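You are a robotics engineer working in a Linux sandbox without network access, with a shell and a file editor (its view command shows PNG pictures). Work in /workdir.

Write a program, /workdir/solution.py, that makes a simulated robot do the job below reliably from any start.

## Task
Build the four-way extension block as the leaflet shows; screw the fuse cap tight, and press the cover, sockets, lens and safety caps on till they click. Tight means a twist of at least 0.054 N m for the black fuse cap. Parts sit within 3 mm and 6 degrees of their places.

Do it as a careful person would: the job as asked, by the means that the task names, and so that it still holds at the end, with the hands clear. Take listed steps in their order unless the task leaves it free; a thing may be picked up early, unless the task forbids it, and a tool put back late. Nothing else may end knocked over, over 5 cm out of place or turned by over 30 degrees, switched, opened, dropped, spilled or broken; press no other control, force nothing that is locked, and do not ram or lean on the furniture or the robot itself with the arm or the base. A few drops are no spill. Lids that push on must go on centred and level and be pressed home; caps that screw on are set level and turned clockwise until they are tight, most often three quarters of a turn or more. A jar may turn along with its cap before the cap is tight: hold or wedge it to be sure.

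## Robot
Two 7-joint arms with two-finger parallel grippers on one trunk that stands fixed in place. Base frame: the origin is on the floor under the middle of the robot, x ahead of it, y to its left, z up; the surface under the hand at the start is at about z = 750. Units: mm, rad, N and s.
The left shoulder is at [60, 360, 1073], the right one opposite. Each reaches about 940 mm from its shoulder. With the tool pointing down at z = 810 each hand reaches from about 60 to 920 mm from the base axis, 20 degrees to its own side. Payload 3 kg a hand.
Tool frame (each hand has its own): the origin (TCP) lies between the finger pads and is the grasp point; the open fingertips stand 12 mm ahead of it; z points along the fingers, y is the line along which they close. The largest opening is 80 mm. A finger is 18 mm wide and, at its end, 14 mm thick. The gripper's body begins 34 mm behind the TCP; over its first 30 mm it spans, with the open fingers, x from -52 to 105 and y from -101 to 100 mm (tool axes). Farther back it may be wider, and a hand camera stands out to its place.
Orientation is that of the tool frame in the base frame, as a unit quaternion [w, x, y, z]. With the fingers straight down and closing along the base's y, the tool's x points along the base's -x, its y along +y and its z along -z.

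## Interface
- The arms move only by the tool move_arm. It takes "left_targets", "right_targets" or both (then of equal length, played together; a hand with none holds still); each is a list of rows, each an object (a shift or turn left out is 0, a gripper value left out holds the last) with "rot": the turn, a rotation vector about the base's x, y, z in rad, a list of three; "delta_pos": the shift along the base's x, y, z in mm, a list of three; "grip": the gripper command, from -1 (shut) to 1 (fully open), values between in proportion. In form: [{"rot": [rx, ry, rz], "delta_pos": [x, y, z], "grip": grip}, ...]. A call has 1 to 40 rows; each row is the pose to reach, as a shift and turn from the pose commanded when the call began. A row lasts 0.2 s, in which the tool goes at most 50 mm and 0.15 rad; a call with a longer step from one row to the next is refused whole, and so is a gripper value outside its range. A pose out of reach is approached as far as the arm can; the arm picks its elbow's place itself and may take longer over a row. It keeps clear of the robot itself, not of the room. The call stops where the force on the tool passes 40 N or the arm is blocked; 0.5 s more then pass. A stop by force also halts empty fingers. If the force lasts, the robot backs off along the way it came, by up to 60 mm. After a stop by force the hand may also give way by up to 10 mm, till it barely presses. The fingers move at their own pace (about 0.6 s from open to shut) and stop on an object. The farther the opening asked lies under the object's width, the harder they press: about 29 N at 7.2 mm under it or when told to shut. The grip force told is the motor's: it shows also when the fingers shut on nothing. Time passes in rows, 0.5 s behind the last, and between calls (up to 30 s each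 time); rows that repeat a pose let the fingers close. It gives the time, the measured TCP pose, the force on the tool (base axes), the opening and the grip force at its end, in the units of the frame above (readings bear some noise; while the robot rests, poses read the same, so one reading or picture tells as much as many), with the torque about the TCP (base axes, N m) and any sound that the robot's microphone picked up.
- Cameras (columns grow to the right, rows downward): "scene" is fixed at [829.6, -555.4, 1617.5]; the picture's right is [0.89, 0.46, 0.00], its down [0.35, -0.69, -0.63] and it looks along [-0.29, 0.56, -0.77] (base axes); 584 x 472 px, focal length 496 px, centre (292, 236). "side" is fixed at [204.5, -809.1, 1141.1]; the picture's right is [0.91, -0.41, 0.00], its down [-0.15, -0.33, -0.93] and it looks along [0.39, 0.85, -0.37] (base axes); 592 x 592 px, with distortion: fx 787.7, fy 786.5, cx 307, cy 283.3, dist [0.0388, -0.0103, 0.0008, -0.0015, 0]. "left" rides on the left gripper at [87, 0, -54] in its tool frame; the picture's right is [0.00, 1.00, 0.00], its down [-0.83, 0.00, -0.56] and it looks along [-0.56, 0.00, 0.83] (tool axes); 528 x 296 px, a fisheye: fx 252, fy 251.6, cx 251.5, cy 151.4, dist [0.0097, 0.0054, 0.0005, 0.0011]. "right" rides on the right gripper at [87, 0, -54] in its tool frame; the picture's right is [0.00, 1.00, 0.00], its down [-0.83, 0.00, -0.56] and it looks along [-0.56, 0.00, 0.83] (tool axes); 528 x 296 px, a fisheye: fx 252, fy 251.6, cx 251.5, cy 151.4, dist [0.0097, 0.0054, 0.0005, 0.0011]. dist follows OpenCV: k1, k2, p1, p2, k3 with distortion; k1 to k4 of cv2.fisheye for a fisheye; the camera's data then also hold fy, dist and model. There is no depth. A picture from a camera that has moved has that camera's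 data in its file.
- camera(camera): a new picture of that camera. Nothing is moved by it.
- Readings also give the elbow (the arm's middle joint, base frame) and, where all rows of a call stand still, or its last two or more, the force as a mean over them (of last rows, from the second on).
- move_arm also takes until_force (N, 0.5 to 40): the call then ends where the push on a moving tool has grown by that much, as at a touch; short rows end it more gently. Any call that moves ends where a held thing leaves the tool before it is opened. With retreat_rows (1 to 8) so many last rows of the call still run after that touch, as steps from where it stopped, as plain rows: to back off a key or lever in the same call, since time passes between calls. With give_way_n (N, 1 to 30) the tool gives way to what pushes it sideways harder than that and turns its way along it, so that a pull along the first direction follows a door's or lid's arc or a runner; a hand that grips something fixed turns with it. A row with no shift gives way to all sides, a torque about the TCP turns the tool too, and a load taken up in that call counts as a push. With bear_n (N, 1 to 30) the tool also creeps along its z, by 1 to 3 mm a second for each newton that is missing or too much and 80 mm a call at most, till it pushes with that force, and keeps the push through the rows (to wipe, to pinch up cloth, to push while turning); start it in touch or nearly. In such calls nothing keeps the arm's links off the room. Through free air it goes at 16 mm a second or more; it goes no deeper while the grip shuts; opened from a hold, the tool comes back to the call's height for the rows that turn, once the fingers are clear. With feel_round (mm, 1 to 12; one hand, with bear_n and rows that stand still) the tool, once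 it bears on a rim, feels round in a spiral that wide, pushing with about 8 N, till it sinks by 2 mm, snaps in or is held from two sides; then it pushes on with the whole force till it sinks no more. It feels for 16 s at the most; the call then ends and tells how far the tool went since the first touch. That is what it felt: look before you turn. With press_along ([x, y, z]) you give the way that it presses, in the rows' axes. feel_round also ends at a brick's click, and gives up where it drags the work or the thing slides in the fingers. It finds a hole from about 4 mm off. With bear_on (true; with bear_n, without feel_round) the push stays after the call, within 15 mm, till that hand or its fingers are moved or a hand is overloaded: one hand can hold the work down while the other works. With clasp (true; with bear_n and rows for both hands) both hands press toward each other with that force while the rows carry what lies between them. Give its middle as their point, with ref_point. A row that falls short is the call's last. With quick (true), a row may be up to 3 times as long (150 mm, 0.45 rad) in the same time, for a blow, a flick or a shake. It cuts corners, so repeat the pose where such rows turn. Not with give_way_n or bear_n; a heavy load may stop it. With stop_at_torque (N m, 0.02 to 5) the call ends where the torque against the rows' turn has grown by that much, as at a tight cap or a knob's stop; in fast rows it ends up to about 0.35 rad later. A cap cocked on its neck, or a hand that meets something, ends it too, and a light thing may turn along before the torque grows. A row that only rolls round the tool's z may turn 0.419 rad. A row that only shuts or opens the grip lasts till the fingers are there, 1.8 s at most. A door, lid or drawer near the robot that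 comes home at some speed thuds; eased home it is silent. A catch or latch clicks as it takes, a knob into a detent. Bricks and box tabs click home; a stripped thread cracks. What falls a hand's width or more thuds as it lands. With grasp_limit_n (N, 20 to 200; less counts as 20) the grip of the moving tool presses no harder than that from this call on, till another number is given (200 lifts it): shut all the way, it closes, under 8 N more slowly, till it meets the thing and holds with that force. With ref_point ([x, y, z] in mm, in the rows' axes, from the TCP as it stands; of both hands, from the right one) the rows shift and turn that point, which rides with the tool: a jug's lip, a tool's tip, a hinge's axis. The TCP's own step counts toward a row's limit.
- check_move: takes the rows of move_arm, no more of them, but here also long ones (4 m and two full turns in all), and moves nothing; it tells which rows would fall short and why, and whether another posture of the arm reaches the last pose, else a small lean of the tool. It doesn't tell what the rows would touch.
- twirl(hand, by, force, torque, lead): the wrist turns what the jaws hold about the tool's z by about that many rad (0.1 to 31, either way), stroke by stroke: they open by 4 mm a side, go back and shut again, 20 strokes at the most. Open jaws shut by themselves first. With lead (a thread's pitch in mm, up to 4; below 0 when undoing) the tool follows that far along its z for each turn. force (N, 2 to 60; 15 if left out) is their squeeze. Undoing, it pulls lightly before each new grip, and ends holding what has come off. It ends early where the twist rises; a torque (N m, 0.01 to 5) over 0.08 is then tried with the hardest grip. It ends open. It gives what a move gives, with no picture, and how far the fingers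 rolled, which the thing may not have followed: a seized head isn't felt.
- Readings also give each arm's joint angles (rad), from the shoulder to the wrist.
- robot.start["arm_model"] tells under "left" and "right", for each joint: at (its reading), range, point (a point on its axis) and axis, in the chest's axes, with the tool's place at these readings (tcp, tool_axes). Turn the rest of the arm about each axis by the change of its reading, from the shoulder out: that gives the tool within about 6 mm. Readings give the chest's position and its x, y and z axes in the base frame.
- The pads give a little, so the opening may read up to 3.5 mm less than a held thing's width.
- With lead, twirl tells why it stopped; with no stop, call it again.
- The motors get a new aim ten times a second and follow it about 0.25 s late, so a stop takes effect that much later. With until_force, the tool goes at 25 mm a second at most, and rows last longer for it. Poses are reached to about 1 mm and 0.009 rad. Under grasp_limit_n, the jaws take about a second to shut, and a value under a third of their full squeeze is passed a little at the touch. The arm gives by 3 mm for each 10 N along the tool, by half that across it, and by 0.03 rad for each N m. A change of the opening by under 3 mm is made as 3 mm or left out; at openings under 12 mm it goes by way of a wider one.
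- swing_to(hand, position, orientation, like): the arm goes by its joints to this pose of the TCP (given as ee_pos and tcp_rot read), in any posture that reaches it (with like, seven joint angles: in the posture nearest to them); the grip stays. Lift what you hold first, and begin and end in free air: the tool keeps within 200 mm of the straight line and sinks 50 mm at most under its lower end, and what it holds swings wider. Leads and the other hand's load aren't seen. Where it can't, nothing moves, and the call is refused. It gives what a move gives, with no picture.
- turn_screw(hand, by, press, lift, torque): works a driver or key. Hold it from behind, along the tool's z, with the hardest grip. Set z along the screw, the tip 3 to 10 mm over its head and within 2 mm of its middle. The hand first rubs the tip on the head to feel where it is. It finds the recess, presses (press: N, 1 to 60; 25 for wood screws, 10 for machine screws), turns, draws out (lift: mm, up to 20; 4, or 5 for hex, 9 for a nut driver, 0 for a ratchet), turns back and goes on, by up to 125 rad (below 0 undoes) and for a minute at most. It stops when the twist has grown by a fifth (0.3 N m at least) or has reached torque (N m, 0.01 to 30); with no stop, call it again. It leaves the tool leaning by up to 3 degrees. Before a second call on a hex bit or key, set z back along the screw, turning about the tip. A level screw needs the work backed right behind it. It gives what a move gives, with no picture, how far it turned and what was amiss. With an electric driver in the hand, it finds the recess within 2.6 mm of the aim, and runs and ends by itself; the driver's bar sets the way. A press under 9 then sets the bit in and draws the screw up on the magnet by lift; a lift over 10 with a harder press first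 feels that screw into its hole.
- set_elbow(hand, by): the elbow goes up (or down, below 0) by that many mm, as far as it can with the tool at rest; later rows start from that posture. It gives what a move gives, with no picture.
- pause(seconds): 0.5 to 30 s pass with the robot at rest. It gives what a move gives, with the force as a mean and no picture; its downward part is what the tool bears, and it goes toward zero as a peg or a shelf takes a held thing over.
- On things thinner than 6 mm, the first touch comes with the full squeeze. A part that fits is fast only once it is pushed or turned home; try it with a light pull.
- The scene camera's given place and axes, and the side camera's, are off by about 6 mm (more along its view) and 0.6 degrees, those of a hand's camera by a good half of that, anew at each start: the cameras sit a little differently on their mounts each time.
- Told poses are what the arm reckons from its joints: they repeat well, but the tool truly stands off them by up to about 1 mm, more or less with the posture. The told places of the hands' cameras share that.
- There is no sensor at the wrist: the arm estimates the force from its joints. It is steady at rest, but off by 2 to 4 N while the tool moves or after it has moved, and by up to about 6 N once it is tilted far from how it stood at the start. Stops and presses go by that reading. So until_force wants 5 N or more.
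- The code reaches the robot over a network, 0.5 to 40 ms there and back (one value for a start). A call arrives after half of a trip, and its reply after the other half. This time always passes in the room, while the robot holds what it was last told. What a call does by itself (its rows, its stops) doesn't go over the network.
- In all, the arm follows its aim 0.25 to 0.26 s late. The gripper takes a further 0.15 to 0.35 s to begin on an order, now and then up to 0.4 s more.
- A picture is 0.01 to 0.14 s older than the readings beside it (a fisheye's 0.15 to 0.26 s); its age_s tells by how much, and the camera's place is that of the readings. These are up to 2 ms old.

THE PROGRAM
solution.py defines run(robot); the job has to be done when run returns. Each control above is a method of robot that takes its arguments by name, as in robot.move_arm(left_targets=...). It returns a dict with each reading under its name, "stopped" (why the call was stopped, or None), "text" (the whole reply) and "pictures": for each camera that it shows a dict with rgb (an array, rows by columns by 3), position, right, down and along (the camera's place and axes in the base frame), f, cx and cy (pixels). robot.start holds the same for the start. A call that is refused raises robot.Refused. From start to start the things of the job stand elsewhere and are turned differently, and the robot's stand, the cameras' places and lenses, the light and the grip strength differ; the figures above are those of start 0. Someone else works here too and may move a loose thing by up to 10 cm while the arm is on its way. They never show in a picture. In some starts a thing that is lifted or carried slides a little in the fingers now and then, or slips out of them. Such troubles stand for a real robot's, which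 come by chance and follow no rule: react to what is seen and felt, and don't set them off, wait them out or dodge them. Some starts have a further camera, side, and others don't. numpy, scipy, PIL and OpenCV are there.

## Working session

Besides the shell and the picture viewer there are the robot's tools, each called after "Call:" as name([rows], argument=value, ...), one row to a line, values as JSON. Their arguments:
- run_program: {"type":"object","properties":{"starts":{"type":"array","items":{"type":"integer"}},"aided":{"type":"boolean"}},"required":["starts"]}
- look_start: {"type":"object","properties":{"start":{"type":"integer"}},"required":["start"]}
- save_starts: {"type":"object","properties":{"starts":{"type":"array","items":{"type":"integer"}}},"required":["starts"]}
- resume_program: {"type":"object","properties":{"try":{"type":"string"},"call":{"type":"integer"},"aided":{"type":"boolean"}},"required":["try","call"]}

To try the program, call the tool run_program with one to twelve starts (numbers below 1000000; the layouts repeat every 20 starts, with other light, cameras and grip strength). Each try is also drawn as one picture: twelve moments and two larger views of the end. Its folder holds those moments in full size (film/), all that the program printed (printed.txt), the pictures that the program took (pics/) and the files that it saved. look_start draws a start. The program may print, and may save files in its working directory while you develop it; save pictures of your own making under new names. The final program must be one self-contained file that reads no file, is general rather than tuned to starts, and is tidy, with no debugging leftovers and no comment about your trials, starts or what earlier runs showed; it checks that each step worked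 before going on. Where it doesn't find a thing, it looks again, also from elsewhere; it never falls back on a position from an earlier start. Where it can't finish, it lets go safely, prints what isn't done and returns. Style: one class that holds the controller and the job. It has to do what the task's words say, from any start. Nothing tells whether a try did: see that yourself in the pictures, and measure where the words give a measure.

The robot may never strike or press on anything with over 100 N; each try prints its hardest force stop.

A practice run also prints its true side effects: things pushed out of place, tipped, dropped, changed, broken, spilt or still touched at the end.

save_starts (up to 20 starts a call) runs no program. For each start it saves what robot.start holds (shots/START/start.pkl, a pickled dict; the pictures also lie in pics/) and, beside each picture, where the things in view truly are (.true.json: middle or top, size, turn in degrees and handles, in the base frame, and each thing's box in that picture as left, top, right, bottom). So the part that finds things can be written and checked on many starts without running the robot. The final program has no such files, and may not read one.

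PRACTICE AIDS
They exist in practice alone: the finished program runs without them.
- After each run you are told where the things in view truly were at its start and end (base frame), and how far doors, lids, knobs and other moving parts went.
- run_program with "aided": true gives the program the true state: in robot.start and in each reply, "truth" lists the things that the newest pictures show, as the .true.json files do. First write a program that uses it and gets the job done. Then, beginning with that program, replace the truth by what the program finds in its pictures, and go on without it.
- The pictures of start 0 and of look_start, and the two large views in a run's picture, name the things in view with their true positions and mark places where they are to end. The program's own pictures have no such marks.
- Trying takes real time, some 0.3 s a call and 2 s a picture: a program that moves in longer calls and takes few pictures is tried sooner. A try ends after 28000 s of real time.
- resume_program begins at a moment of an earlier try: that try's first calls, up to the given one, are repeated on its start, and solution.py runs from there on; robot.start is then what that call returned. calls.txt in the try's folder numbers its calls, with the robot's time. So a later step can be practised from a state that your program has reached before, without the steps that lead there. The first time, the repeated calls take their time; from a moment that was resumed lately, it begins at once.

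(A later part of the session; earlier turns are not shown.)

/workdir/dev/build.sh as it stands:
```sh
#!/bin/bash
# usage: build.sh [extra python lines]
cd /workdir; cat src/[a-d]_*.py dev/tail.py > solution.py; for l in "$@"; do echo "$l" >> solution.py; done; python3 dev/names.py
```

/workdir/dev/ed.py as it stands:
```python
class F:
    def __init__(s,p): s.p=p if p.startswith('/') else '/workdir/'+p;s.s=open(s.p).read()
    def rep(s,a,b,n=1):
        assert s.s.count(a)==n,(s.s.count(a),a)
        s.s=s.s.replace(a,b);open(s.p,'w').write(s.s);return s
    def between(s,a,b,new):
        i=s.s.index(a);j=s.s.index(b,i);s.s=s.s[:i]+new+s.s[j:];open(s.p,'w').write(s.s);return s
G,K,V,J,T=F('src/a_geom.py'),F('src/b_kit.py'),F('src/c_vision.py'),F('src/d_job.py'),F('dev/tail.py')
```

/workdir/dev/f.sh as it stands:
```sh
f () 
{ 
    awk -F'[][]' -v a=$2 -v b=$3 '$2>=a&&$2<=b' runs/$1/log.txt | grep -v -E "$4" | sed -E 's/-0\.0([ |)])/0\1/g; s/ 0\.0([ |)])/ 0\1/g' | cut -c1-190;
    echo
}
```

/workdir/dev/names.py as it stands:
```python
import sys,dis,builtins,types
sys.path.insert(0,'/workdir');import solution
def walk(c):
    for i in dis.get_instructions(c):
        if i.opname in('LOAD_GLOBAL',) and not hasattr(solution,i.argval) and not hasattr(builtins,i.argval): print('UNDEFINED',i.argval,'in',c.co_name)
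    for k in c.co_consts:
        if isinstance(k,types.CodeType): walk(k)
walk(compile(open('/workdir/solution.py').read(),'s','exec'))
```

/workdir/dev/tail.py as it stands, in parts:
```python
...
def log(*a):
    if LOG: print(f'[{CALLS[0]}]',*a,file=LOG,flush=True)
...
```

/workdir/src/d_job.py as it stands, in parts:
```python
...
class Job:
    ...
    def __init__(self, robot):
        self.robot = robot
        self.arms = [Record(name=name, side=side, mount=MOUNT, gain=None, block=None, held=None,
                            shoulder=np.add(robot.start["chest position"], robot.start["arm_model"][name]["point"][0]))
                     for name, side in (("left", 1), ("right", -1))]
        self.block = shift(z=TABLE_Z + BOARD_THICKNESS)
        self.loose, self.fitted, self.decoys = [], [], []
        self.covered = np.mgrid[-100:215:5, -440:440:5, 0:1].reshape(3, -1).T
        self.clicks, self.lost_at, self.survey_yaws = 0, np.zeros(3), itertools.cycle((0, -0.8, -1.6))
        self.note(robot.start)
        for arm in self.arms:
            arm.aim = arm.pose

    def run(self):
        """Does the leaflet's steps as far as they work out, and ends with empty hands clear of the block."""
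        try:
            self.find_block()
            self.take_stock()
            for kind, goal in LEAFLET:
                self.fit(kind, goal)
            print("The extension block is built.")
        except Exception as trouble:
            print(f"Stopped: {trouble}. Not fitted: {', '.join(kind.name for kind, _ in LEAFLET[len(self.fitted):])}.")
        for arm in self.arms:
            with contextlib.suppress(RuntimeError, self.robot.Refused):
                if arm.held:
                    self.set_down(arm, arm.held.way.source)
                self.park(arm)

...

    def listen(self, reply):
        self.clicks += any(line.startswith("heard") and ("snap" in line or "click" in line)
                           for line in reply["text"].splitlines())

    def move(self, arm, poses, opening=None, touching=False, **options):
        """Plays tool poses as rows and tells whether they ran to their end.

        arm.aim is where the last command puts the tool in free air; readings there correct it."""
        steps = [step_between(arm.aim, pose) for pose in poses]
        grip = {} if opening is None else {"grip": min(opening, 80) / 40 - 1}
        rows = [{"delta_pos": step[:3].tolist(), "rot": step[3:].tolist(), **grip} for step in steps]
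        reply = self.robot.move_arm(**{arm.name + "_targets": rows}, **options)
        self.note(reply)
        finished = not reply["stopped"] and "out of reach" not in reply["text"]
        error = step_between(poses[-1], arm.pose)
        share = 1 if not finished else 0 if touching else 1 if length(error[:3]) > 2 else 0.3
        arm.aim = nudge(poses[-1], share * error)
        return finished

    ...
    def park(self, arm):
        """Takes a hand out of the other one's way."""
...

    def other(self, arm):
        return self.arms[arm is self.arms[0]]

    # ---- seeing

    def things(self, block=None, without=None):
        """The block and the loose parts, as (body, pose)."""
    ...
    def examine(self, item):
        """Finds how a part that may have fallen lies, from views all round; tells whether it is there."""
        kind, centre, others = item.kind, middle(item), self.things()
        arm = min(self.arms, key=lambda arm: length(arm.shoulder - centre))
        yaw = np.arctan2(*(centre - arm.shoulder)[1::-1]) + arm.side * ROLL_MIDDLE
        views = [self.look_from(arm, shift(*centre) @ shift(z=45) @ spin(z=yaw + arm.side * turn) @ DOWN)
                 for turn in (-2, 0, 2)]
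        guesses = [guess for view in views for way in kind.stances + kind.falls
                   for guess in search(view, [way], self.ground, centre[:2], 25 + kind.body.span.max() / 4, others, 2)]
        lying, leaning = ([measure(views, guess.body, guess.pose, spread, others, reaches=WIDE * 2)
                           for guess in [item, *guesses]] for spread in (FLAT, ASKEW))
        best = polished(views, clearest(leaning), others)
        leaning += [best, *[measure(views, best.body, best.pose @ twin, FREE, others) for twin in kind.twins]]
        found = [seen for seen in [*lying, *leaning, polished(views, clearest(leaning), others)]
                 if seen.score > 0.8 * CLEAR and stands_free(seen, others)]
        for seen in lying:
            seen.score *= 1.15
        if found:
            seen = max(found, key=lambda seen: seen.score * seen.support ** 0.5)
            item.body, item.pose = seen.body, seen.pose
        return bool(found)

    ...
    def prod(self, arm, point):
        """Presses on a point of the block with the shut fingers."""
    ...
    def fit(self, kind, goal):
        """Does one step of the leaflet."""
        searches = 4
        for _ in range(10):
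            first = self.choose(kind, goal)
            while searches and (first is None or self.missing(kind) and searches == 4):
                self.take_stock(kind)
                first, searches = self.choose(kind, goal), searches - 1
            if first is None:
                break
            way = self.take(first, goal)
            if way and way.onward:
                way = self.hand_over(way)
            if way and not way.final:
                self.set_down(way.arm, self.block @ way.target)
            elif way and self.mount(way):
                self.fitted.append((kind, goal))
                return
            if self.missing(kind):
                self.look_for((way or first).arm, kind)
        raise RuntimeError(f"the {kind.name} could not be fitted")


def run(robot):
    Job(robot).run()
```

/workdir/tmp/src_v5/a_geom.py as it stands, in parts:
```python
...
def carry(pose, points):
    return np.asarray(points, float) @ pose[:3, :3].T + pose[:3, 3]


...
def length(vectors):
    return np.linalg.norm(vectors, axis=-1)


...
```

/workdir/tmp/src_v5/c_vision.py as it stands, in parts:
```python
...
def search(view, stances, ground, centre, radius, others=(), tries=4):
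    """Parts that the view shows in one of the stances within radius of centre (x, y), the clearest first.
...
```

Call:
run_program(starts=[1007,122,136,137], aided=true)

```text
start 1007: the program ran to its end; ended at 368 s after 243 calls; force stops 0; side effects: none; picture: runs/030_start1007/film.png
truly, at the start (base frame, mm): black mains inlet middle [810.0, 376.0, 773.0], turned -125.0 degrees; brown contact rail middle [625.0, 255.0, 778.0], turned -90.0 degrees; green contact rail middle [675.0, 255.0, 778.0], turned -90.0 degrees; blue contact rail middle [725.0, 255.0, 778.0], turned -90.0 degrees; red push switch middle [795.0, 225.0, 779.0], turned -90.0 degrees; cartridge fuse middle [795.0, 170.0, 778.0], turned -90.0 degrees; white extension block cover middle [790.0, -50.0, 769.0], turned -90.0 degrees; black fuse cap middle [800.0, -270.0, 770.0], turned -90.0 degrees; orange pilot lens middle [800.0, -325.0, 777.0], turned -90.0 degrees; grey socket insert middle [534.0, -294.0, 757.0], turned -85.0 degrees; grey socket insert middle [635.0, -355.0, 769.0], turned -90.0 degrees; grey socket insert middle [717.0, -280.0, 769.0], turned -90.0 degrees; grey socket insert middle [717.0, -355.0, 769.0], turned -90.0 degrees; yellow safety cap middle [538.0, -218.0, 762.0], turned 114.0 degrees; yellow safety cap middle [717.0, -430.0, 776.0], turned -90.0 degrees; white extension block base middle [680.0, -50.0, 778.0], turned -90.0 degrees
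truly, at the end (base frame, mm): black mains inlet middle [679.0, 104.0, 776.0], turned -90.0 degrees; brown contact rail middle [665.0, -103.0, 775.0], turned -90.0 degrees; green contact rail middle [680.0, -102.0, 775.0], turned -90.0 degrees; blue contact rail middle [695.0, -102.0, 775.0], turned -90.0 degrees; red push switch middle [680.0, 70.0, 782.0], turned -90.0 degrees; cartridge fuse middle [795.0, 170.0, 778.0], turned -90.0 degrees; white extension block cover middle [790.0, -50.0, 769.0], turned -90.0 degrees; black fuse cap middle [800.0, -270.0, 770.0], turned -90.0 degrees; orange pilot lens middle [800.0, -325.0, 777.0], turned -90.0 degrees; grey socket insert middle [534.0, -294.0, 757.0], turned -85.0 degrees; grey socket insert middle [635.0, -355.0, 769.0], turned -90.0 degrees; grey socket insert middle [717.0, -280.0, 769.0], turned -90.0 degrees; grey socket insert middle [717.0, -355.0, 769.0], turned -90.0 degrees; yellow safety cap middle [538.0, -218.0, 762.0], turned 114.0 degrees; yellow safety cap middle [717.0, -430.0, 776.0], turned -90.0 degrees
truly, parts that move: top left built-in cupboard drawer slides from 0 (shut) to 353 (open) mm: 0 at the start, 0 to 0 on the way, 0 at the end
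Stopped: DEV STOP. Not fitted: cover, fuse, fuse cap, lens, socket, socket, socket, socket, safety cap, safety cap.

start 122: the program ran to its end; ended at 326 s after 227 calls; force stops 0; side effects: none; picture: runs/030_start122/film.png
truly, at the start (base frame, mm): black mains inlet middle [695.0, 340.0, 773.0], turned -90.0 degrees; brown contact rail middle [525.0, 305.0, 778.0], turned -90.0 degrees; green contact rail middle [575.0, 305.0, 778.0], turned -90.0 degrees; blue contact rail middle [625.0, 305.0, 778.0], turned -90.0 degrees; red push switch middle [735.0, 427.0, 779.0], turned 12.0 degrees; cartridge fuse middle [695.0, 220.0, 778.0], turned -90.0 degrees; white extension block cover middle [690.0, 0.0, 769.0], turned -90.0 degrees; black fuse cap middle [700.0, -220.0, 770.0], turned -90.0 degrees; orange pilot lens middle [700.0, -275.0, 777.0], turned -90.0 degrees; grey socket insert middle [535.0, -230.0, 769.0], turned -90.0 degrees; grey socket insert middle [437.0, -315.0, 757.0], turned -107.0 degrees; grey socket insert middle [617.0, -230.0, 769.0], turned -90.0 degrees; grey socket insert middle [617.0, -305.0, 769.0], turned -90.0 degrees; yellow safety cap middle [535.0, -380.0, 776.0], turned -90.0 degrees; yellow safety cap middle [617.0, -380.0, 776.0], turned -90.0 degrees; white extension block base middle [580.0, 0.0, 778.0], turned -90.0 degrees
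truly, at the end (base frame, mm): black mains inlet middle [580.0, 153.0, 776.0], turned -90.0 degrees; brown contact rail middle [565.0, -53.0, 775.0], turned -90.0 degrees; green contact rail middle [580.0, -53.0, 775.0], turned -90.0 degrees; blue contact rail middle [595.0, -52.0, 775.0], turned -90.0 degrees; red push switch middle [580.0, 120.0, 782.0], turned -91.0 degrees; cartridge fuse middle [695.0, 220.0, 778.0], turned -90.0 degrees; white extension block cover middle [690.0, 0.0, 769.0], turned -90.0 degrees; black fuse cap middle [700.0, -220.0, 770.0], turned -90.0 degrees; orange pilot lens middle [700.0, -275.0, 777.0], turned -90.0 degrees; grey socket insert middle [535.0, -230.0, 769.0], turned -90.0 degrees; grey socket insert middle [437.0, -315.0, 757.0], turned -107.0 degrees; grey socket insert middle [617.0, -230.0, 769.0], turned -90.0 degrees; grey socket insert middle [617.0, -305.0, 769.0], turned -90.0 degrees; yellow safety cap middle [535.0, -380.0, 776.0], turned -90.0 degrees; yellow safety cap middle [617.0, -380.0, 776.0], turned -90.0 degrees
Stopped: DEV STOP. Not fitted: cover, fuse, fuse cap, lens, socket, socket, socket, socket, safety cap, safety cap.

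start 136: the program ran to its end; ended at 330 s after 228 calls; force stops 0; side effects: none; picture: runs/030_start136/film.png
truly, at the start (base frame, mm): black mains inlet middle [745.0, 490.0, 773.0], turned -90.0 degrees; brown contact rail middle [575.0, 455.0, 778.0], turned -90.0 degrees; green contact rail middle [625.0, 455.0, 778.0], turned -90.0 degrees; blue contact rail middle [675.0, 455.0, 778.0], turned -90.0 degrees; red push switch middle [745.0, 425.0, 779.0], turned -90.0 degrees; cartridge fuse middle [745.0, 370.0, 778.0], turned -90.0 degrees; white extension block cover middle [740.0, 150.0, 769.0], turned -90.0 degrees; black fuse cap middle [750.0, -70.0, 770.0], turned -90.0 degrees; orange pilot lens middle [750.0, -125.0, 777.0], turned -90.0 degrees; grey socket insert middle [494.0, -213.0, 759.0], turned 34.0 degrees; grey socket insert middle [585.0, -155.0, 769.0], turned -90.0 degrees; grey socket insert middle [667.0, -80.0, 769.0], turned -90.0 degrees; grey socket insert middle [667.0, -155.0, 769.0], turned -90.0 degrees; yellow safety cap middle [488.0, -90.0, 762.0], turned -53.0 degrees; yellow safety cap middle [667.0, -230.0, 776.0], turned -90.0 degrees; white extension block base middle [630.0, 150.0, 778.0], turned -90.0 degrees
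truly, at the end (base frame, mm): black mains inlet middle [630.0, 302.0, 776.0], turned -90.0 degrees; brown contact rail middle [616.0, 96.0, 775.0], turned -90.0 degrees; green contact rail middle [631.0, 97.0, 775.0], turned -90.0 degrees; blue contact rail middle [646.0, 96.0, 775.0], turned -90.0 degrees; red push switch middle [630.0, 270.0, 782.0], turned 90.0 degrees; cartridge fuse middle [745.0, 370.0, 778.0], turned -90.0 degrees; white extension block cover middle [740.0, 150.0, 769.0], turned -90.0 degrees; black fuse cap middle [750.0, -70.0, 770.0], turned -90.0 degrees; orange pilot lens middle [750.0, -125.0, 777.0], turned -90.0 degrees; grey socket insert middle [494.0, -213.0, 759.0], turned 34.0 degrees; grey socket insert middle [585.0, -155.0, 769.0], turned -90.0 degrees; grey socket insert middle [667.0, -80.0, 769.0], turned -90.0 degrees; grey socket insert middle [667.0, -155.0, 769.0], turned -90.0 degrees; yellow safety cap middle [488.0, -90.0, 762.0], turned -53.0 degrees; yellow safety cap middle [667.0, -230.0, 776.0], turned -90.0 degrees; white extension block base middle [631.0, 150.0, 778.0], turned -90.0 degrees
truly, parts that move: top left built-in cupboard drawer slides from 0 (shut) to 353 (open) mm: 0 at the start, 0 to 0 on the way, 0 at the end
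Stopped: DEV STOP. Not fitted: cover, fuse, fuse cap, lens, socket, socket, socket, socket, safety cap, safety cap.

start 137: the program ran to its end; ended at 328 s after 229 calls; force stops 0; side effects: none; picture: runs/030_start137/film.png
truly, at the start (base frame, mm): black mains inlet middle [724.0, 426.0, 773.0], turned -14.0 degrees; brown contact rail middle [525.0, 305.0, 778.0], turned -90.0 degrees; green contact rail middle [575.0, 305.0, 778.0], turned -90.0 degrees; blue contact rail middle [625.0, 305.0, 778.0], turned -90.0 degrees; red push switch middle [695.0, 275.0, 779.0], turned -90.0 degrees; cartridge fuse middle [695.0, 220.0, 778.0], turned -90.0 degrees; white extension block cover middle [690.0, 0.0, 769.0], turned -90.0 degrees; black fuse cap middle [700.0, -220.0, 770.0], turned -90.0 degrees; orange pilot lens middle [700.0, -275.0, 777.0], turned -90.0 degrees; grey socket insert middle [535.0, -230.0, 769.0], turned -90.0 degrees; grey socket insert middle [438.0, -226.0, 757.0], turned -57.0 degrees; grey socket insert middle [617.0, -230.0, 769.0], turned -90.0 degrees; grey socket insert middle [617.0, -305.0, 769.0], turned -90.0 degrees; yellow safety cap middle [453.0, -425.0, 762.0], turned 49.0 degrees; yellow safety cap middle [617.0, -380.0, 776.0], turned -90.0 degrees; white extension block base middle [580.0, 0.0, 778.0], turned -90.0 degrees
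truly, at the end (base frame, mm): black mains inlet middle [580.0, 153.0, 776.0], turned -90.0 degrees; brown contact rail middle [566.0, -53.0, 775.0], turned -90.0 degrees; green contact rail middle [580.0, -53.0, 775.0], turned -90.0 degrees; blue contact rail middle [595.0, -53.0, 775.0], turned -90.0 degrees; red push switch middle [580.0, 120.0, 782.0], turned -89.0 degrees; cartridge fuse middle [695.0, 220.0, 778.0], turned -90.0 degrees; white extension block cover middle [690.0, 0.0, 769.0], turned -90.0 degrees; black fuse cap middle [700.0, -220.0, 770.0], turned -90.0 degrees; orange pilot lens middle [700.0, -275.0, 777.0], turned -90.0 degrees; grey socket insert middle [535.0, -230.0, 769.0], turned -90.0 degrees; grey socket insert middle [438.0, -226.0, 757.0], turned -57.0 degrees; grey socket insert middle [617.0, -230.0, 769.0], turned -90.0 degrees; grey socket insert middle [617.0, -305.0, 769.0], turned -90.0 degrees; yellow safety cap middle [453.0, -425.0, 762.0], turned 49.0 degrees; yellow safety cap middle [617.0, -380.0, 776.0], turned -90.0 degrees
Stopped: DEV STOP. Not fitted: cover, fuse, fuse cap, lens, socket, socket, socket, socket, safety cap, safety cap.
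```

```bash
cd /workdir && python3 dev/ev.py 030; for r in runs/030*; do grep -B3 "bed_in" $r/log.txt | grep -v -E "mount/insert|^--" | cut -c1-110; done
```

```text
1007 E369 inlet0:rubx4@123 | bluerail4:slid@233(1.1 -0.1 2.4|0.0 -0.0 -0.1)
122 E377 bluerail4:insp@225
136 E385 greenrail3:slid@187(0.3 0.0 2.2|-0.0 0.0 0.1)
137 E371 inlet0:rub@112 | bluerail4:insp@227
[178]  seat (665.0 -53.5 790.2)
[180]    insert/lower l t280 (665.4 -54.3 791.7) F (-0.8 -0.4 1.2) T [0.01, -0.08, 0.01] op 15.2 E142 touch 
[181]    bed_in/rub l t282 (664.8 -53.4 790.0) F (-0.6 -0.3 1.6) T [0.17, -0.07, 0.02] op 15.2 E141  
[233]  seat (695.8 -153.0 794.7)
[235]    insert/lower l t356 (695.3 -151.6 796.2) F (-1.0 -0.1 1.0) T [0.05, -0.21, 0.03] op 14.8 E119 touch 
[236]    bed_in/rub l t357 (695.6 -152.8 794.6) F (-0.4 -1.2 -0.9) T [-0.11, -0.12, 0.04] op 14.8 E119  
[162]  seat (564.8 -3.2 789.4)
[164]    insert/lower l t242 (564.9 -4.1 791.5) F (-0.6 -0.3 2.8) T [0.05, -0.25, 0.08] op 15.2 E173 touch 
[165]    bed_in/rub l t244 (564.4 -3.1 789.5) F (1.2 0.4 1.8) T [0.29, -0.2, 0.04] op 14.8 E172  
[217]  seat (594.9 -102.8 789.7)
[219]    insert/lower l t315 (594.8 -102.0 791.4) F (0.0 -0.5 1.3) T [0.08, -0.06, 0.01] op 15.2 E140 touch 
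[220]    bed_in/rub l t317 (594.7 -102.4 789.7) F (0.2 -0.4 -0.9) T [-0.03, -0.07, -0.15] op 14.8 E140  
[163]  seat (616.7 147.3 789.1)
[165]    insert/lower l t249 (616.5 146.9 789.4) F (-1.3 0.3 3.0) T [0.08, -0.35, 0.08] op 15.0 E221 touch 
[166]    bed_in/rub l t250 (616.9 147.3 789.4) F (-3.1 2.1 6.8) T [0.23, -0.32, -0.08] op 15.0 E222  
[218]  seat (646.1 47.4 789.6)
[220]    insert/lower l t320 (646.1 47.9 789.9) F (-0.7 0.7 1.4) T [0.24, -0.2, 0.0] op 15.0 E191 touch 
[221]    bed_in/rub l t321 (646.4 46.6 790.1) F (-1.9 0.2 5.0) T [0.21, -0.15, -0.09] op 15.0 E190  
[164]  seat (564.6 -3.1 790.3)
[166]    insert/lower l t243 (564.1 -4.0 790.2) F (0.1 0.0 2.3) T [0.07, -0.03, 0.17] op 15.0 E164 touch 
[167]    bed_in/rub l t245 (565.0 -3.1 790.2) F (-0.5 1.2 7.0) T [0.19, -0.06, 0.18] op 15.0 E164  
[219]  seat (595.6 -103.0 790.6)
[221]    insert/lower l t317 (595.4 -102.1 792.1) F (1.9 1.4 1.3) T [-0.09, 0.18, 0.18] op 15.2 E133 touch 
[222]    bed_in/rub l t318 (595.4 -103.0 790.8) F (1.6 0.8 0.7) T [-0.26, 0.28, 0.01] op 15.2 E132  
```

```bash
cd /workdir && grep -h " inspect" runs/030*/log.txt | grep "<<"; python3 - <<'EOF'
import re,glob,collections,numpy as np
# height left over the seat at the last touch, per kind; clicks per step
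D=collections.defaultdict(list);C=collections.defaultdict(collections.Counter)
for f in sorted(glob.glob('runs/02[4-7]*/log.txt')):
    kind=None;seat=None;last=None;n=0
    for l in open(f):
        if '=====' in l or 'END' in l:
            if kind: C[kind][n]+=1
            n=0
            if '=====' in l: kind=re.sub(r' \d+ cpu.*','',l.split('===== ')[1]).strip().split()[-1] if 'rail' in l else re.sub(r' \d+ cpu.*','',l.split('===== ')[1]).strip()
        if ' seat (' in l: seat=float(l.split()[-1].strip(')'))
        if 'insert/lower' in l: last=float(re.search(r't\d+ \(([^)]*)\)',l).group(1).split()[2])-seat
        if 'mount/release' in l and last is not None: D[kind].append(last);last=None
        if 'heard' in l: n+=1;C['sounds'][(kind,l.split()[1] if '~' not in l else l.split()[2],re.search(r'heard: ([^\']*)',l).group(1)[:40])]+=1
for k,v in D.items(): print(k,len(v),np.round(np.percentile(v,[0,10,50,90,100]),1),dict(C[k]))
for k,v in C['sounds'].most_common(): print(v,k)
EOF
```

```text
[225]  inspect 0.58<<0.62 (-0.1 0.2 -0.0|0.2 -2.1 0.2) misfit 0.9 T-err(-0.2 -0.9 0.2) yaw 0 Ttilt 0
[227]  inspect 0.54<<0.58 (-0.1 0.1 0.0|0.5 -1.8 0.5) misfit 1.4 T-err(0.1 0.2 0.4) yaw 0 Ttilt 0
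inlet 32 [-0.7 -0.6 -0.1  0.2  0.4] {0: 32}
switch 32 [-0.9 -0.5 -0.1  0.2  1.2] {0: 32}
rail 97 [-0.9 -0.4  0.1  0.5  1.5] {0: 96}
cover 34 [-0.2  0.4  0.7  1.2  2.4] {1: 30, 0: 2}
fuse 30 [-0.2  0.1  0.5  0.8  1.1] {0: 30}
fuse cap 30 [3.7 4.2 4.5 4.7 5.2] {0: 30}
lens 30 [0.7 1.2 1.6 2.1 2.3] {1: 30}
socket 117 [-3.5  0.8  1.1  1.4  1.9] {1: 116, 0: 1, 2: 1}
safety cap 57 [0.6 1.1 1.6 2.  3. ] {1: 55, 3: 1, 2: 1, 0: 1}
115 ('socket', 'press/lower', 'snap')
55 ('safety cap', 'press/lower', 'snap')
30 ('cover', 'press/lower', 'snap')
30 ('lens', 'press/lower', 'snap')
2 ('socket', 'insert/lower', 'snap')
1 ('safety cap', 'bring/travel', 'pop')
1 ('safety cap', 'line_up/look', 'snap')
1 ('safety cap', 'bring/travel', 'thud')
1 ('safety cap', 'insert/lower', 'snap')
1 ('socket', 'look_from/travel', 'pop')
1 ('safety cap', 'press/lower', 'snap, snap')
```

```bash
cd /workdir && grep -n -E "pop|snap, snap|look .*snap" runs/0*/log.txt | cut -c1-210; grep -h -o -E "heard: [^']*" runs/0*/log.txt | sort | uniq -c
```

```text
runs/025_start102/log.txt:800:[897]    bring/travel r t1669 (580.0 -77.6 835.0) F (1.5 -2.7 3.4) op 23.0 E-229  ['heard: pop']
runs/025_start102/log.txt:801:[898]    line_up/look r t1670 (579.5 -77.9 834.6) F (1.5 -2.7 3.1) op 23.0 E-229  ['heard: snap']
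runs/027_start106/log.txt:621:[713]    look_from/travel r t1350 (618.2 -84.1 847.9) F (0.7 1.3 0.0) op 79.6 E-245  ['heard: pop']
runs/027_start106/log.txt:851:[978]    press/lower l t1852 (630.1 -128.5 817.9) F (1.7 0.3 0.9) op 11.2 E112 touch ['heard: snap, snap']
      2 heard: pop
    564 heard: snap
      1 heard: snap, snap
      2 heard: thud
```

```bash
cd /workdir && source dev/f.sh; f 025_start102 880 912 "spot|confirm" | cut -c1-150; f 027_start106 676 740 "spot|confirm|~" | cut -c1-160;  f 027_start106 968 985 "spot|confirm|~" | cut -c1-160; grep -n heard runs/027_start106/log.txt | cut -c1-120
```

```text
[882]     ~ look_from/travel r t1650 (607.5 -304.1 845.0) F (-0.1 0.4 -1.1) op 38.1 E-282  
[884]  settle 0.52>0.54 (607.8 -304.2 762.2|0.0 0 47.5)
[884]  pinch right final cost 2.1 w24 s0.44 (607.7 -304.0 789.2|0.0 0 -43.3) -> (579.8 -77.9 818.4|0 0 90.0) T-err(-0.3 0 0.4) yaw -0 Ttilt 0
[885]     ~ pinch/travel r t1654 (607.7 -304.0 844.9) F (-0.3 0.4 -1.1) op 33.2 E-282  
[886]     ~ pinch/travel r t1654 (607.6 -303.7 810.9) F (-0.2 0 -1.3) op 33.2 E-275  
[887]    pinch/lower r t1656 (608.1 -304.2 789.1) F (0.1 0 -1.7) op 33.2 E-272  
[888]    grasp/set_opening r t1657 (608.2 -304.1 789.2) F (-0.1 0.1 -2.0) op 23.0 E-271  
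[889]     ~ pinch/rise r t1658 (607.6 -304.2 814.0) F (-0.2 0.6 -1.7) op 23.0 E-275  
[890]     ~ bring/travel r t1661 (596.1 -203.2 859.7) F (1.3 0.9 -0.9) op 23.0 E-276  
[891]     ~ bring/travel r t1663 (580.2 -77.3 860.0) F (0.1 -1.8 -1.0) op 23.0 E-262  
[892]     ~ travel/swing r t1664 (580.7 -77.1 859.6) F (0.1 -0.8 -0.6) op 23.0 E-237  
[893]     ~ bring/travel r t1665 (578.7 -76.5 858.5) F (0.8 -1.6 -0.3) op 23.0 E-235  
[895]  held 0.71>0.73 0.71>0.71 (0 -0.2 0|0.0 0 0) T-err(0.3 -0.2 -0.2) yaw 0 Ttilt 0
[895]  block 0.84>0.84 (579.4 0.6 762.0|0 0 0.2) T-err(-0.6 0.6 0.4) yaw 0 Ttilt 0
[896]     ~ bring/travel r t1668 (579.0 -76.6 859.5) F (0.5 -1.9 -0.7) op 23.0 E-236  
[897]    bring/travel r t1669 (580.0 -77.6 835.0) F (1.5 -2.7 3.4) op 23.0 E-229  ['heard: pop']
[898]    line_up/look r t1670 (579.5 -77.9 834.6) F (1.5 -2.7 3.1) op 23.0 E-229  ['heard: snap']
[899]  held 0.60>0.70 0.60>0.61 (0.1 -0.1 0|0.0 0 0) T-err(0.6 0.4 -0.2) yaw 0 Ttilt 1
[899]  block 0.86>0.86 (579.3 1.3 761.8|0.0 0 0.2) T-err(-0.7 0.3 0.2) yaw 0 Ttilt 0
[899]  seat (579.5 -76.1 817.8)
[900]    mount/insert r t1671 (580.2 -78.2 834.4) F (0.4 -8.9 8.9) op 23.0 E-230  
[901]    insert/lower r t1672 (580.0 -77.9 834.3) F (1.9 -3.3 2.2) op 23.0 E-231 touch 
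[902]    insert/rub r t1674 (579.5 -76.3 835.1) F (1.6 -9.6 7.0) op 23.0 E-229  
[903]    insert/rub r t1676 (580.5 -74.3 833.9) F (0.1 1.0 -0.8) op 23.0 E-228  
[904]    insert/lower r t1677 (580.9 -73.9 828.3) F (0.7 0.4 0.3) op 23.0 E-226 touch 
[905]    insert/rub r t1679 (579.7 -77.2 824.8) F (0.5 -1.0 0.4) op 23.0 E-228  
[906]    insert/lower r t1681 (579.6 -77.2 819.9) F (-0.8 0 2.1) op 23.0 E-227 touch 
[907]    press/lower r t1685 (579.9 -77.0 818.0) F (-1.0 -1.2 1.4) op 23.0 E-227 touch ['heard: snap']
[908]    mount/release r t1686 (579.9 -76.9 818.0) F (-0.6 -1.1 0.1) op 23.0 E-227  
[909]    release/set_opening r t1687 (579.3 -76.6 817.1) F (0.4 0.1 -0.9) op 31.1 E-227  
[910]     ~ release/rise r t1688 (579.1 -77.0 852.7) F (0.6 0.8 -1.5) op 31.1 E-238  
[912]  block 0.81>0.81 (579.5 0.8 762.1|0 0 0.2) T-err(-0.5 0.8 0.4) yaw 0 Ttilt 0
[912]  inspect 0.49>0.62 (0.0 -0.4 0.2|0 0 1.0) misfit 0.6 T-err(-0.2 0.1 -0.4) yaw -1 Ttilt 0
[912] ===== safety cap 14 cpu 605

[711]  EXAMINE False socket tilt 155 (620.8 -56.0 808.5) T-err(-9.2 23.0 14.5) yaw -89 Ttilt 0
[713]    look_from/travel r t1350 (618.2 -84.1 847.9) F (0.7 1.3 0) op 79.6 E-245  ['heard: pop']
[729]  EXAMINE False socket tilt 0 (617.0 -101.7 800.6) T-err(-13.0 -23.7 6.6) yaw 90 Ttilt 0

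[971]  held 0.51>0.51 0.51>0.51 (0.2 0 0|0.0 0 0) T-err(0.5 0.1 -1.0) yaw -0 Ttilt 0
[971]  block 0.63>0.65 (630.6 0.3 762.1|0 0 -0.4) T-err(0.6 0.3 0.5) yaw -0 Ttilt 0
[975]  held 0.50>0.50 0.50>0.50 (0.3 0.1 0|0 0 0) T-err(0.4 0 0.2) yaw -0 Ttilt 1
[975]  block 0.69>0.69 (630.7 0.2 762.4|0.0 0 -0.5) T-err(0.7 0.2 0.8) yaw -1 Ttilt 0
[975]  seat (629.2 -127.9 818.2)
[976]    mount/insert l t1845 (629.2 -128.4 830.9) F (1.5 1.3 -0.8) op 11.2 E112  
[977]    insert/lower l t1848 (629.9 -128.0 819.3) F (1.0 -1.2 0.5) op 11.2 E112 touch 
[978]    press/lower l t1852 (630.1 -128.5 817.9) F (1.7 0.3 0.9) op 11.2 E112 touch ['heard: snap, snap']
[979]    mount/release l t1853 (629.6 -128.4 817.9) F (3.1 -0.2 2.2) op 11.2 E112  
[980]    release/set_opening l t1854 (629.0 -127.9 816.9) F (0.5 -0.2 -1.3) op 19.2 E112  
[983]  block 0.72>0.72 (630.2 0.1 762.1|0.0 0 -0.4) T-err(0.2 0.1 0.4) yaw -0 Ttilt 0
[983]  inspect 0.68>0.68 (-0.1 -0.3 0.1|0.0 0 -0.6) misfit 0.5 T-err(-0.7 0.3 -0.3) yaw 1 Ttilt 0
[985] END cpu 774

267:[293]    press/lower r t475 (630.0 -2.8 800.4) F (0.6 -0.3 0.7) op 12.2 E-154 touch ['heard: snap']
368:[390]    press/lower r t688 (630.3 92.2 807.6) F (-0.8 -0.8 1.1) op 11.4 E-164 touch ['heard: snap']
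431:[463]    press/lower r t845 (629.4 -128.2 806.4) F (1.0 2.4 1.1) op 41.2 E-208 touch ['heard: snap']
459:[490]    press/lower r t880 (629.8 -27.6 807.3) F (-0.6 -0.4 1.3) op 41.0 E-178 touch ['heard: snap']
583:[657]    press/lower r t1236 (630.3 -77.7 806.4) F (-0.8 0.9 1.5) op 47.6 E-227 touch ['heard: snap']
621:[713]    look_from/travel r t1350 (618.2 -84.1 847.9) F (0.7 1.3 0.0) op 79.6 E-245  ['heard: pop']
747:[864]    press/lower r t1658 (630.3 22.5 806.7) F (0.2 -0.8 2.1) op 47.6 E-179 touch ['heard: snap']
808:[935]    press/lower r t1790 (629.6 -77.8 817.9) F (-0.8 0.6 3.4) op 11.2 E-200 touch ['heard: snap']
851:[978]    press/lower l t1852 (630.1 -128.5 817.9) F (1.7 0.3 0.9) op 11.2 E112 touch ['heard: snap, snap']
```

```bash
cd /workdir && source dev/f.sh; f 027_start106 660 866 "confirm|grasp|release|rise|swing|spot (safety|lens)" | grep -v -E "~ (look_from|park|bring|pinch)" | cut -c1-160;  f 027_start106 700 720 "spot" | cut -c1-130; f 025_start102 760 880 "~|confirm|grasp|release|rub|held|block" | cut -c1-150
```

```text
[662]  block 0.73>0.74 (629.5 0.3 762.4|0.0 0 0.2) T-err(-0.5 1.3 0.7) yaw 0 Ttilt 0
[662]  inspect 0.22>0.27 (0 0.5 0.2|0.0 0 0.2) misfit 0.6 T-err(-0.7 1.3 0.5) yaw 0 Ttilt 0
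[662] ===== socket 12 cpu 520
[711]  EXAMINE False socket tilt 155 (620.8 -56.0 808.5) T-err(-9.2 23.0 14.5) yaw -89 Ttilt 0
[713]    look_from/travel r t1350 (618.2 -84.1 847.9) F (0.7 1.3 0) op 79.6 E-245  ['heard: pop']
[729]  EXAMINE False socket tilt 0 (617.0 -101.7 800.6) T-err(-13.0 -23.7 6.6) yaw 90 Ttilt 0
[729] spot socket NONE
[778]  EXAMINE True socket tilt 180 (645.1 -85.0 808.4) T-err(0.1 1.0 0.4) yaw 0 Ttilt 180
[778] spot socket 0.69 (645.0 -85.0 815.4|-179.3 15.1 -0.4)
[785]  settle 0.18<<0.41 (645.4 -85.3 815.5|179.0 -15.0 -1.0)
[785]  pinch right RESCUE cost 20.3 w42 s0.26 (645.3 -85.3 815.0|-0.4 0.6 -9.6) -> (480.0 -59.5 980.0|90.0 0 -45.0) T-err(0.2 0.7 0.5) yaw 0 Ttilt 180
[788]    pinch/lower r t1524 (645.2 -84.7 815.3) F (0.5 0.8 0.4) op 50.6 E-184  
[790]  handover w42 cost 4.2 (468.7 -37.4 991.3|-102.4 38.5 20.8)
[793]     ~ hand_over/travel l t1533 (442.8 173.5 986.2) F (-1.2 2.6 2.6) op 55.6 E354  
[794]     ~ hand_over/travel l t1535 (498.6 42.7 963.5) F (-3.1 2.3 0.9) op 55.6 E300  
[795]     ~ hand_over/travel l t1536 (498.3 42.6 961.2) F (-2.6 2.5 1.9) op 55.6 E300  
[796]    hand_over l t1537 (477.8 -13.0 982.0) F (-2.5 3.3 1.9) op 55.6 E281  
[799]    hand_over/lower l t1540 (468.1 -37.2 989.9) F (-3.4 2.6 1.3) op 55.6 E274  
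[801]    hand_over/set_opening r t1543 (479.7 -59.6 980.0) F (-0.6 2.1 -1.8) op 49.0 E-319  
[802]    hand_over r t1544 (479.8 -139.6 979.6) F (-1.7 2.5 -0.5) op 49.0 E-344  
[812]  held 0.50>0.50 0.50>0.50 0.50>0.51 (-0.4 0.1 0|0 0 0) T-err(-1.0 0.1 -0.3) yaw 0 Ttilt 1
[812]  block 0.78>0.78 (630.1 -0.7 761.7|0.0 0 -0.2) T-err(0.1 0.3 0.1) yaw -0 Ttilt 0
[813]    set_down/lower l t1564 (570.0 0.1 785.4) F (-0.8 -1.1 1.5) op 41.1 E112 touch 
[827]  settle 0.67>0.67 (554.5 0.4 762.9|0.0 0 -179.5)
[827]  pinch right RELAY cost 3.1 w42 s0.51 (554.6 0.3 782.4|0.0 0 0.5) -> (553.3 -199.7 782.0|0.0 0 0.0) T-err(-0.4 0.3 0.9) yaw 0 Ttilt 0
[830]    pinch/lower r t1611 (554.6 0.4 782.5) F (-0.6 1.6 0.6) op 51.0 E-177  
[836]  held 0.33>0.33 0.33>0.33 0.33>0.33 (-0.3 -0.1 0|0 0 0) T-err(0.6 0.6 0.2) yaw -0 Ttilt 0
[836]  block 0.56>0.56 (629.5 0.2 763.0|0.0 0 0) T-err(-0.5 1.2 1.3) yaw -0 Ttilt 0
[837]    set_down/lower r t1622 (553.1 -199.2 782.3) F (0.3 0.9 -0.1) op 41.2 E-251 touch 
[847]  settle 0.78>0.77 (553.2 -199.3 762.8|0.0 0 0.1)
[847]  pinch right final cost 0.6 w48 s0.83 (553.1 -199.3 782.3|0.0 0 90.3) -> (629.3 22.3 807.0|0.0 0 90.0) T-err(0.1 0.7 0.8) yaw 0 Ttilt 0
[850]    pinch/lower r t1639 (553.0 -198.8 781.8) F (-0.4 0.3 0.2) op 56.9 E-283  
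[857]  held 0.62>0.62 0.62>0.63 0.62>0.63 (-0.3 0 0|0.0 0 0.0) T-err(-0.3 0.6 1.0) yaw 1 Ttilt 0
[857]  block 0.79>0.80 (630.3 -0.1 762.2|0.0 0 0.3) T-err(0.3 0.9 0.6) yaw 0 Ttilt 0
[861]  held 0.63>0.63 0.63>0.63 0.63>0.63 (-0.4 0 0|0 0 0.0) T-err(0.3 1.0 0) yaw 0 Ttilt 0
[861]  block 0.74>0.75 (630.5 0.2 762.0|0.0 0 0.3) T-err(0.5 1.2 0.4) yaw 0 Ttilt 0
[861]  seat (630.4 22.3 806.0)
[862]    mount/insert r t1653 (630.1 22.0 814.8) F (0.1 0.7 -0.4) op 47.6 E-180  
[863]    insert/lower r t1654 (630.3 22.4 807.7) F (1.0 0.1 1.5) op 47.6 E-179 touch 
[864]    press/lower r t1658 (630.3 22.5 806.7) F (0.2 -0.8 2.1) op 47.6 E-179 touch ['heard: snap']

[702]     ~ look_from/travel r t1322 (620.5 -55.5 852.9) F (0.4 1.2 -1.0) op 79.6 E-198  
[703]     ~ look_from/travel r t1324 (621.0 -56.0 854.1) F (1.3 0.3 -0.3) op 79.6 E-177  
[706]     ~ look_from/travel r t1328 (620.9 -56.1 853.4) F (1.0 1.2 -0.2) op 79.6 E-148  
[707]     ~ travel/swing r t1329 (620.8 -56.1 853.0) F (0.6 0.9 -0.9) op 79.6 E-175  
[708]     ~ look_from/travel r t1331 (621.0 -55.6 853.9) F (1.0 1.2 -0.7) op 79.6 E-153  
[709]     ~ travel/swing r t1332 (620.8 -56.3 853.8) F (0.4 0.6 -0.9) op 79.6 E-174  
[711]  EXAMINE False socket tilt 155 (620.8 -56.0 808.5) T-err(-9.2 23.0 14.5) yaw -89 Ttilt 0
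[712]     ~ look_from/travel r t1348 (620.2 -69.2 852.3) F (-0.8 0.7 2.0) op 79.6 E-210  
[713]    look_from/travel r t1350 (618.2 -84.1 847.9) F (0.7 1.3 0) op 79.6 E-245  ['heard: pop']
[714]     ~ look_from/travel r t1353 (617.6 -97.9 846.5) F (0.8 2.0 -0.9) op 79.6 E-278  
[715]     ~ travel/swing r t1354 (617.6 -98.6 846.2) F (0.5 1.7 -0.2) op 79.6 E-260  
[716]     ~ look_from/travel r t1354 (617.4 -102.6 846.3) F (-0.2 1.9 -0.7) op 79.6 E-270  
[717]     ~ travel/swing r t1356 (617.4 -102.3 845.9) F (-0.8 0.5 -0.4) op 79.6 E-242  
[720]     ~ look_from/travel r t1359 (616.3 -101.7 845.1) F (1.1 0.5 0.1) op 79.6 E-215  

[763]    set_down/lower r t1455 (504.1 -199.7 782.3) F (-0.4 0.8 0.6) op 40.8 E-278 touch 
[774]  settle 0.77>0.78 (503.8 -201.6 762.3|0 0 -0.1)
[774]  pinch right final cost 0.6 w48 s0.79 (503.9 -201.5 781.8|0 0 89.9) -> (579.7 22.1 806.9|0 0 90.0) T-err(-0.1 0.5 0.3) yaw -0 Ttilt 0
[777]    pinch/lower r t1472 (503.9 -201.0 782.2) F (0.8 0 0.3) op 57.0 E-271  
[787]  seat (580.3 23.3 809.2)
[788]    mount/insert r t1484 (580.5 23.8 818.2) F (-0.4 -0.3 -1.2) op 47.2 E-189  
[789]    insert/lower r t1486 (580.3 24.1 813.1) F (-0.8 0.2 0.5) op 47.2 E-188 touch 
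[791]    insert/lower r t1488 (579.8 23.4 810.6) F (0.4 0.1 -0.2) op 47.2 E-188 touch 
[792]    press/lower r t1492 (579.9 23.3 809.1) F (-0.5 -0.7 0.2) op 47.2 E-189 touch ['heard: snap']
[797]  inspect 0.82>0.82 (0.0 0.3 -0.1|0 0 0) misfit 0.4 T-err(-0.3 0.1 0.4) yaw 0 Ttilt 0
[797] ===== safety cap 13 cpu 557
[804]  settle 0.58>0.61 (535.4 -380.0 765.4|0 0 1.1)
[804]  pinch right final cost 0.5 w11.5 s0.62 (535.1 -380.0 792.4|0.0 0 1.0) -> (579.8 -77.9 818.4|0 0 0.0) T-err(0.1 0 0.6) yaw 1 Ttilt 0
[807]    pinch/lower r t1511 (535.1 -380.2 792.2) F (1.1 0.2 -1.3) op 20.0 E-301  
[813]  MOUNT FAILED
[838]  EXAMINE True safety cap tilt 147 (571.8 -49.6 810.3) T-err(-0.2 0.4 0.3) yaw 0 Ttilt 148
[838] spot safety cap 0.72 (571.8 -43.6 819.7|147.1 0.2 -0.1)
[846]  settle 0.54>0.57 (617.2 -379.8 765.3|0.0 0 2.3)
[846]  pinch right final cost 2.1 w24 s0.57 (617.2 -379.7 792.3|0.0 0 -88.7) -> (579.8 -77.9 818.4|0 0 90.0) T-err(0.2 0.3 0.4) yaw 1 Ttilt 0
[849]    pinch/lower r t1585 (617.2 -379.5 792.5) F (-0.9 -1.1 1.1) op 33.5 E-287  
[854]  MOUNT FAILED
[878]  EXAMINE True safety cap tilt 0 (608.0 -303.9 773.6) T-err(0.0 0.1 0.6) yaw -1 Ttilt 0
[878] spot safety cap 0.86 (608.0 -303.9 762.4|0 0 -133.6)
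```

```bash
cd /workdir/dev && cat > e_.py <<'EOF'
from ed import *
J.rep('''        self.clicks, self.lost_at, self.survey_yaws = 0, np.zeros(3), itertools.cycle((0, -0.8, -1.6))
''','''        self.lost_at, self.survey_yaws = np.zeros(3), itertools.cycle((0, -0.8, -1.6))
        self.clicks = self.pops = 0
''')
J.between('    def listen(self, reply):','    def move(self','''    def listen(self, reply):
        """Counts the sounds of parts that click home or pop loose."""
        sounds = " ".join(line for line in reply["text"].splitlines() if line.startswith("heard"))
        self.clicks += sounds.count("snap") + sounds.count("click")
        self.pops += sounds.count("pop")

''')
J.rep('''                self.fit(kind, goal)
            print''','''                self.fit(kind, goal)
                self.secure()
            print''')
J.rep('''    def other(self, arm):
        return self.arms[arm is self.arms[0]]
''','''    def other(self, arm):
        return self.arms[arm is self.arms[0]]

    def nearer_arm(self, point):
        return min(self.arms, key=lambda arm: length(arm.shoulder - point))
''')
J.rep('''        arm = min(self.arms, key=lambda arm: length(arm.shoulder - centre))
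''','''        arm = self.nearer_arm(centre)
''')
J.rep('''        raise RuntimeError(f"the {kind.name} could not be fitted")
''','''        raise RuntimeError(f"the {kind.name} could not be fitted")

    def secure(self):
        """Where a part was heard to come loose, presses on the clicked ones in turn till it has clicked again."""
        places = [goal[1, 3] for kind, goal in self.fitted if kind.clicks]
        for y in dict.fromkeys(places[::-1]):
            if self.clicks - self.pops < len(places):
                top = max(goal[2, 3] + kind.body.high[2] for kind, goal in self.fitted
                          if abs(goal[1, 3] - y) < kind.body.high[1] + 15)
                arm = self.nearer_arm(carry(self.block, (0, y, top)))
                self.park(self.other(arm))
                self.prod(arm, (0, y, top))
        if self.clicks - self.pops < len(places):
            print("A part was heard to come loose and has not clicked again.")
        self.pops = self.clicks - len(places)
''')
EOF
python3 e_.py && cd .. && dev/build.sh; for s in 1005 1008 1013; do echo $s; grep -n -B1 -A2 twirl runs/028_start$s/calls.txt | awk '{printf "%s:%s ", $2,$4}'; echo; done; grep -h -A6 capyaw runs/026_start12[0-3]/log.txt | cut -c1-230
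```

```text
1005
609.4:move_arm 680.6:twirl 692.9:twirl 694.0:move_arm 695.6:move_arm 
1008
566.6:move_arm 637.8:twirl 651.0:twirl 652.1:move_arm 653.6:move_arm 
1013
444.3:move_arm 505.4:twirl 528.6:twirl 540.6:twirl 541.7:move_arm 543.3:move_arm 
[302]  capyaw [-60.0]
[303]    screw_tight/twirl r t480 (579.7 114.0 812.5) F (1.1 0.4 -0.2) op 32.0 E-140  ['fingers rolled: 17.802', 'strokes: 7']
[304]    screw_tight/twirl r t502 (580.1 114.1 812.1) F (-0.4 -0.2 -0.8) op 32.0 E-208 the twist at the wrist rose to the torque asked for ['fingers rolled: 0.716', 'strokes: 2']
[305]    screw_tight/twirl r t513 (580.5 113.4 812.1) F (0.0 -0.3 -0.1) op 32.0 E-208 the twist at the wrist rose to the torque asked for ['fingers rolled: 0.0', 'strokes: 2']
[306]    screw_tight/set_opening r t514 (580.5 113.4 812.1) F (-0.1 0.1 0.1) op 19.6 E-208  
[307]    mount/screw_tight r t516 (580.5 113.6 812.1) F (-0.5 0.0 0.2) op 20.0 E-205  
[308]    mount/release r t517 (580.5 113.5 812.1) F (-0.3 1.0 0.5) op 20.0 E-205  
--
[307]  capyaw [-60.0]
[308]    screw_tight/twirl r t494 (630.1 163.6 812.3) F (0.5 0.7 0.3) op 31.8 E-131  ['fingers rolled: 17.628', 'strokes: 7']
[309]    screw_tight/twirl r t516 (630.1 163.4 811.9) F (1.7 0.7 1.1) op 31.8 E-156 the twist at the wrist rose to the torque asked for ['fingers rolled: 1.117', 'strokes: 3']
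[310]    screw_tight/twirl r t528 (630.1 163.5 811.8) F (0.5 1.2 0.5) op 31.8 E-156 the twist at the wrist rose to the torque asked for ['fingers rolled: 0.017', 'strokes: 2']
[311]    screw_tight/set_opening r t529 (630.1 163.6 811.8) F (0.4 1.4 0.6) op 19.7 E-156  
[312]    mount/screw_tight r t530 (629.9 163.5 811.8) F (1.4 1.5 0.4) op 19.8 E-154  
[313]    mount/release r t531 (629.9 163.5 811.8) F (1.2 2.1 0.5) op 19.8 E-154  
--
[372]  capyaw [-60.0]
[373]    screw_tight/twirl r t616 (579.6 63.7 812.3) F (2.0 1.8 1.1) op 32.0 E-154  ['fingers rolled: 17.977', 'strokes: 7']
[374]    screw_tight/twirl r t638 (579.8 63.8 811.8) F (0.6 0.1 0.2) op 32.0 E-235 the twist at the wrist rose to the torque asked for ['fingers rolled: 0.838', 'strokes: 2']
[375]    screw_tight/twirl r t650 (579.7 64.1 811.8) F (1.2 -0.5 -0.2) op 32.0 E-235 the twist at the wrist rose to the torque asked for ['fingers rolled: 0.0', 'strokes: 2']
[376]    screw_tight/set_opening r t651 (579.6 64.1 811.8) F (1.1 -0.6 -0.2) op 19.9 E-235  
[377]    mount/screw_tight r t653 (580.0 64.4 811.9) F (2.9 1.6 0.2) op 19.9 E-231  
[378]    mount/release r t653 (580.1 64.4 811.8) F (2.0 -0.2 0.3) op 19.9 E-231  
--
[337]  capyaw [-75.0]
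[338]    screw_tight/twirl l t573 (730.6 63.5 811.6) F (-0.8 0.1 -0.7) op 32.0 E291 the twist at the wrist rose to the torque asked for ['fingers rolled: 18.361', 'strokes: 9']
[339]    screw_tight/twirl l t586 (730.4 63.5 811.7) F (-0.4 0.6 -1.4) op 32.0 E301 the twist at the wrist rose to the torque asked for ['fingers rolled: 0.279', 'strokes: 2']
[340]    screw_tight/set_opening l t588 (730.5 63.5 811.7) F (-0.3 0.7 -1.5) op 19.7 E301  
[341]    mount/screw_tight l t589 (730.5 63.6 811.7) F (0.5 -1.3 -0.9) op 19.9 E304  
[342]    mount/release l t590 (730.7 63.6 811.6) F (0.2 -0.2 -0.7) op 19.9 E304  
[343]    release/set_opening l t591 (730.8 63.6 811.6) F (-0.5 -0.2 -1.1) op 27.8 E303  
```

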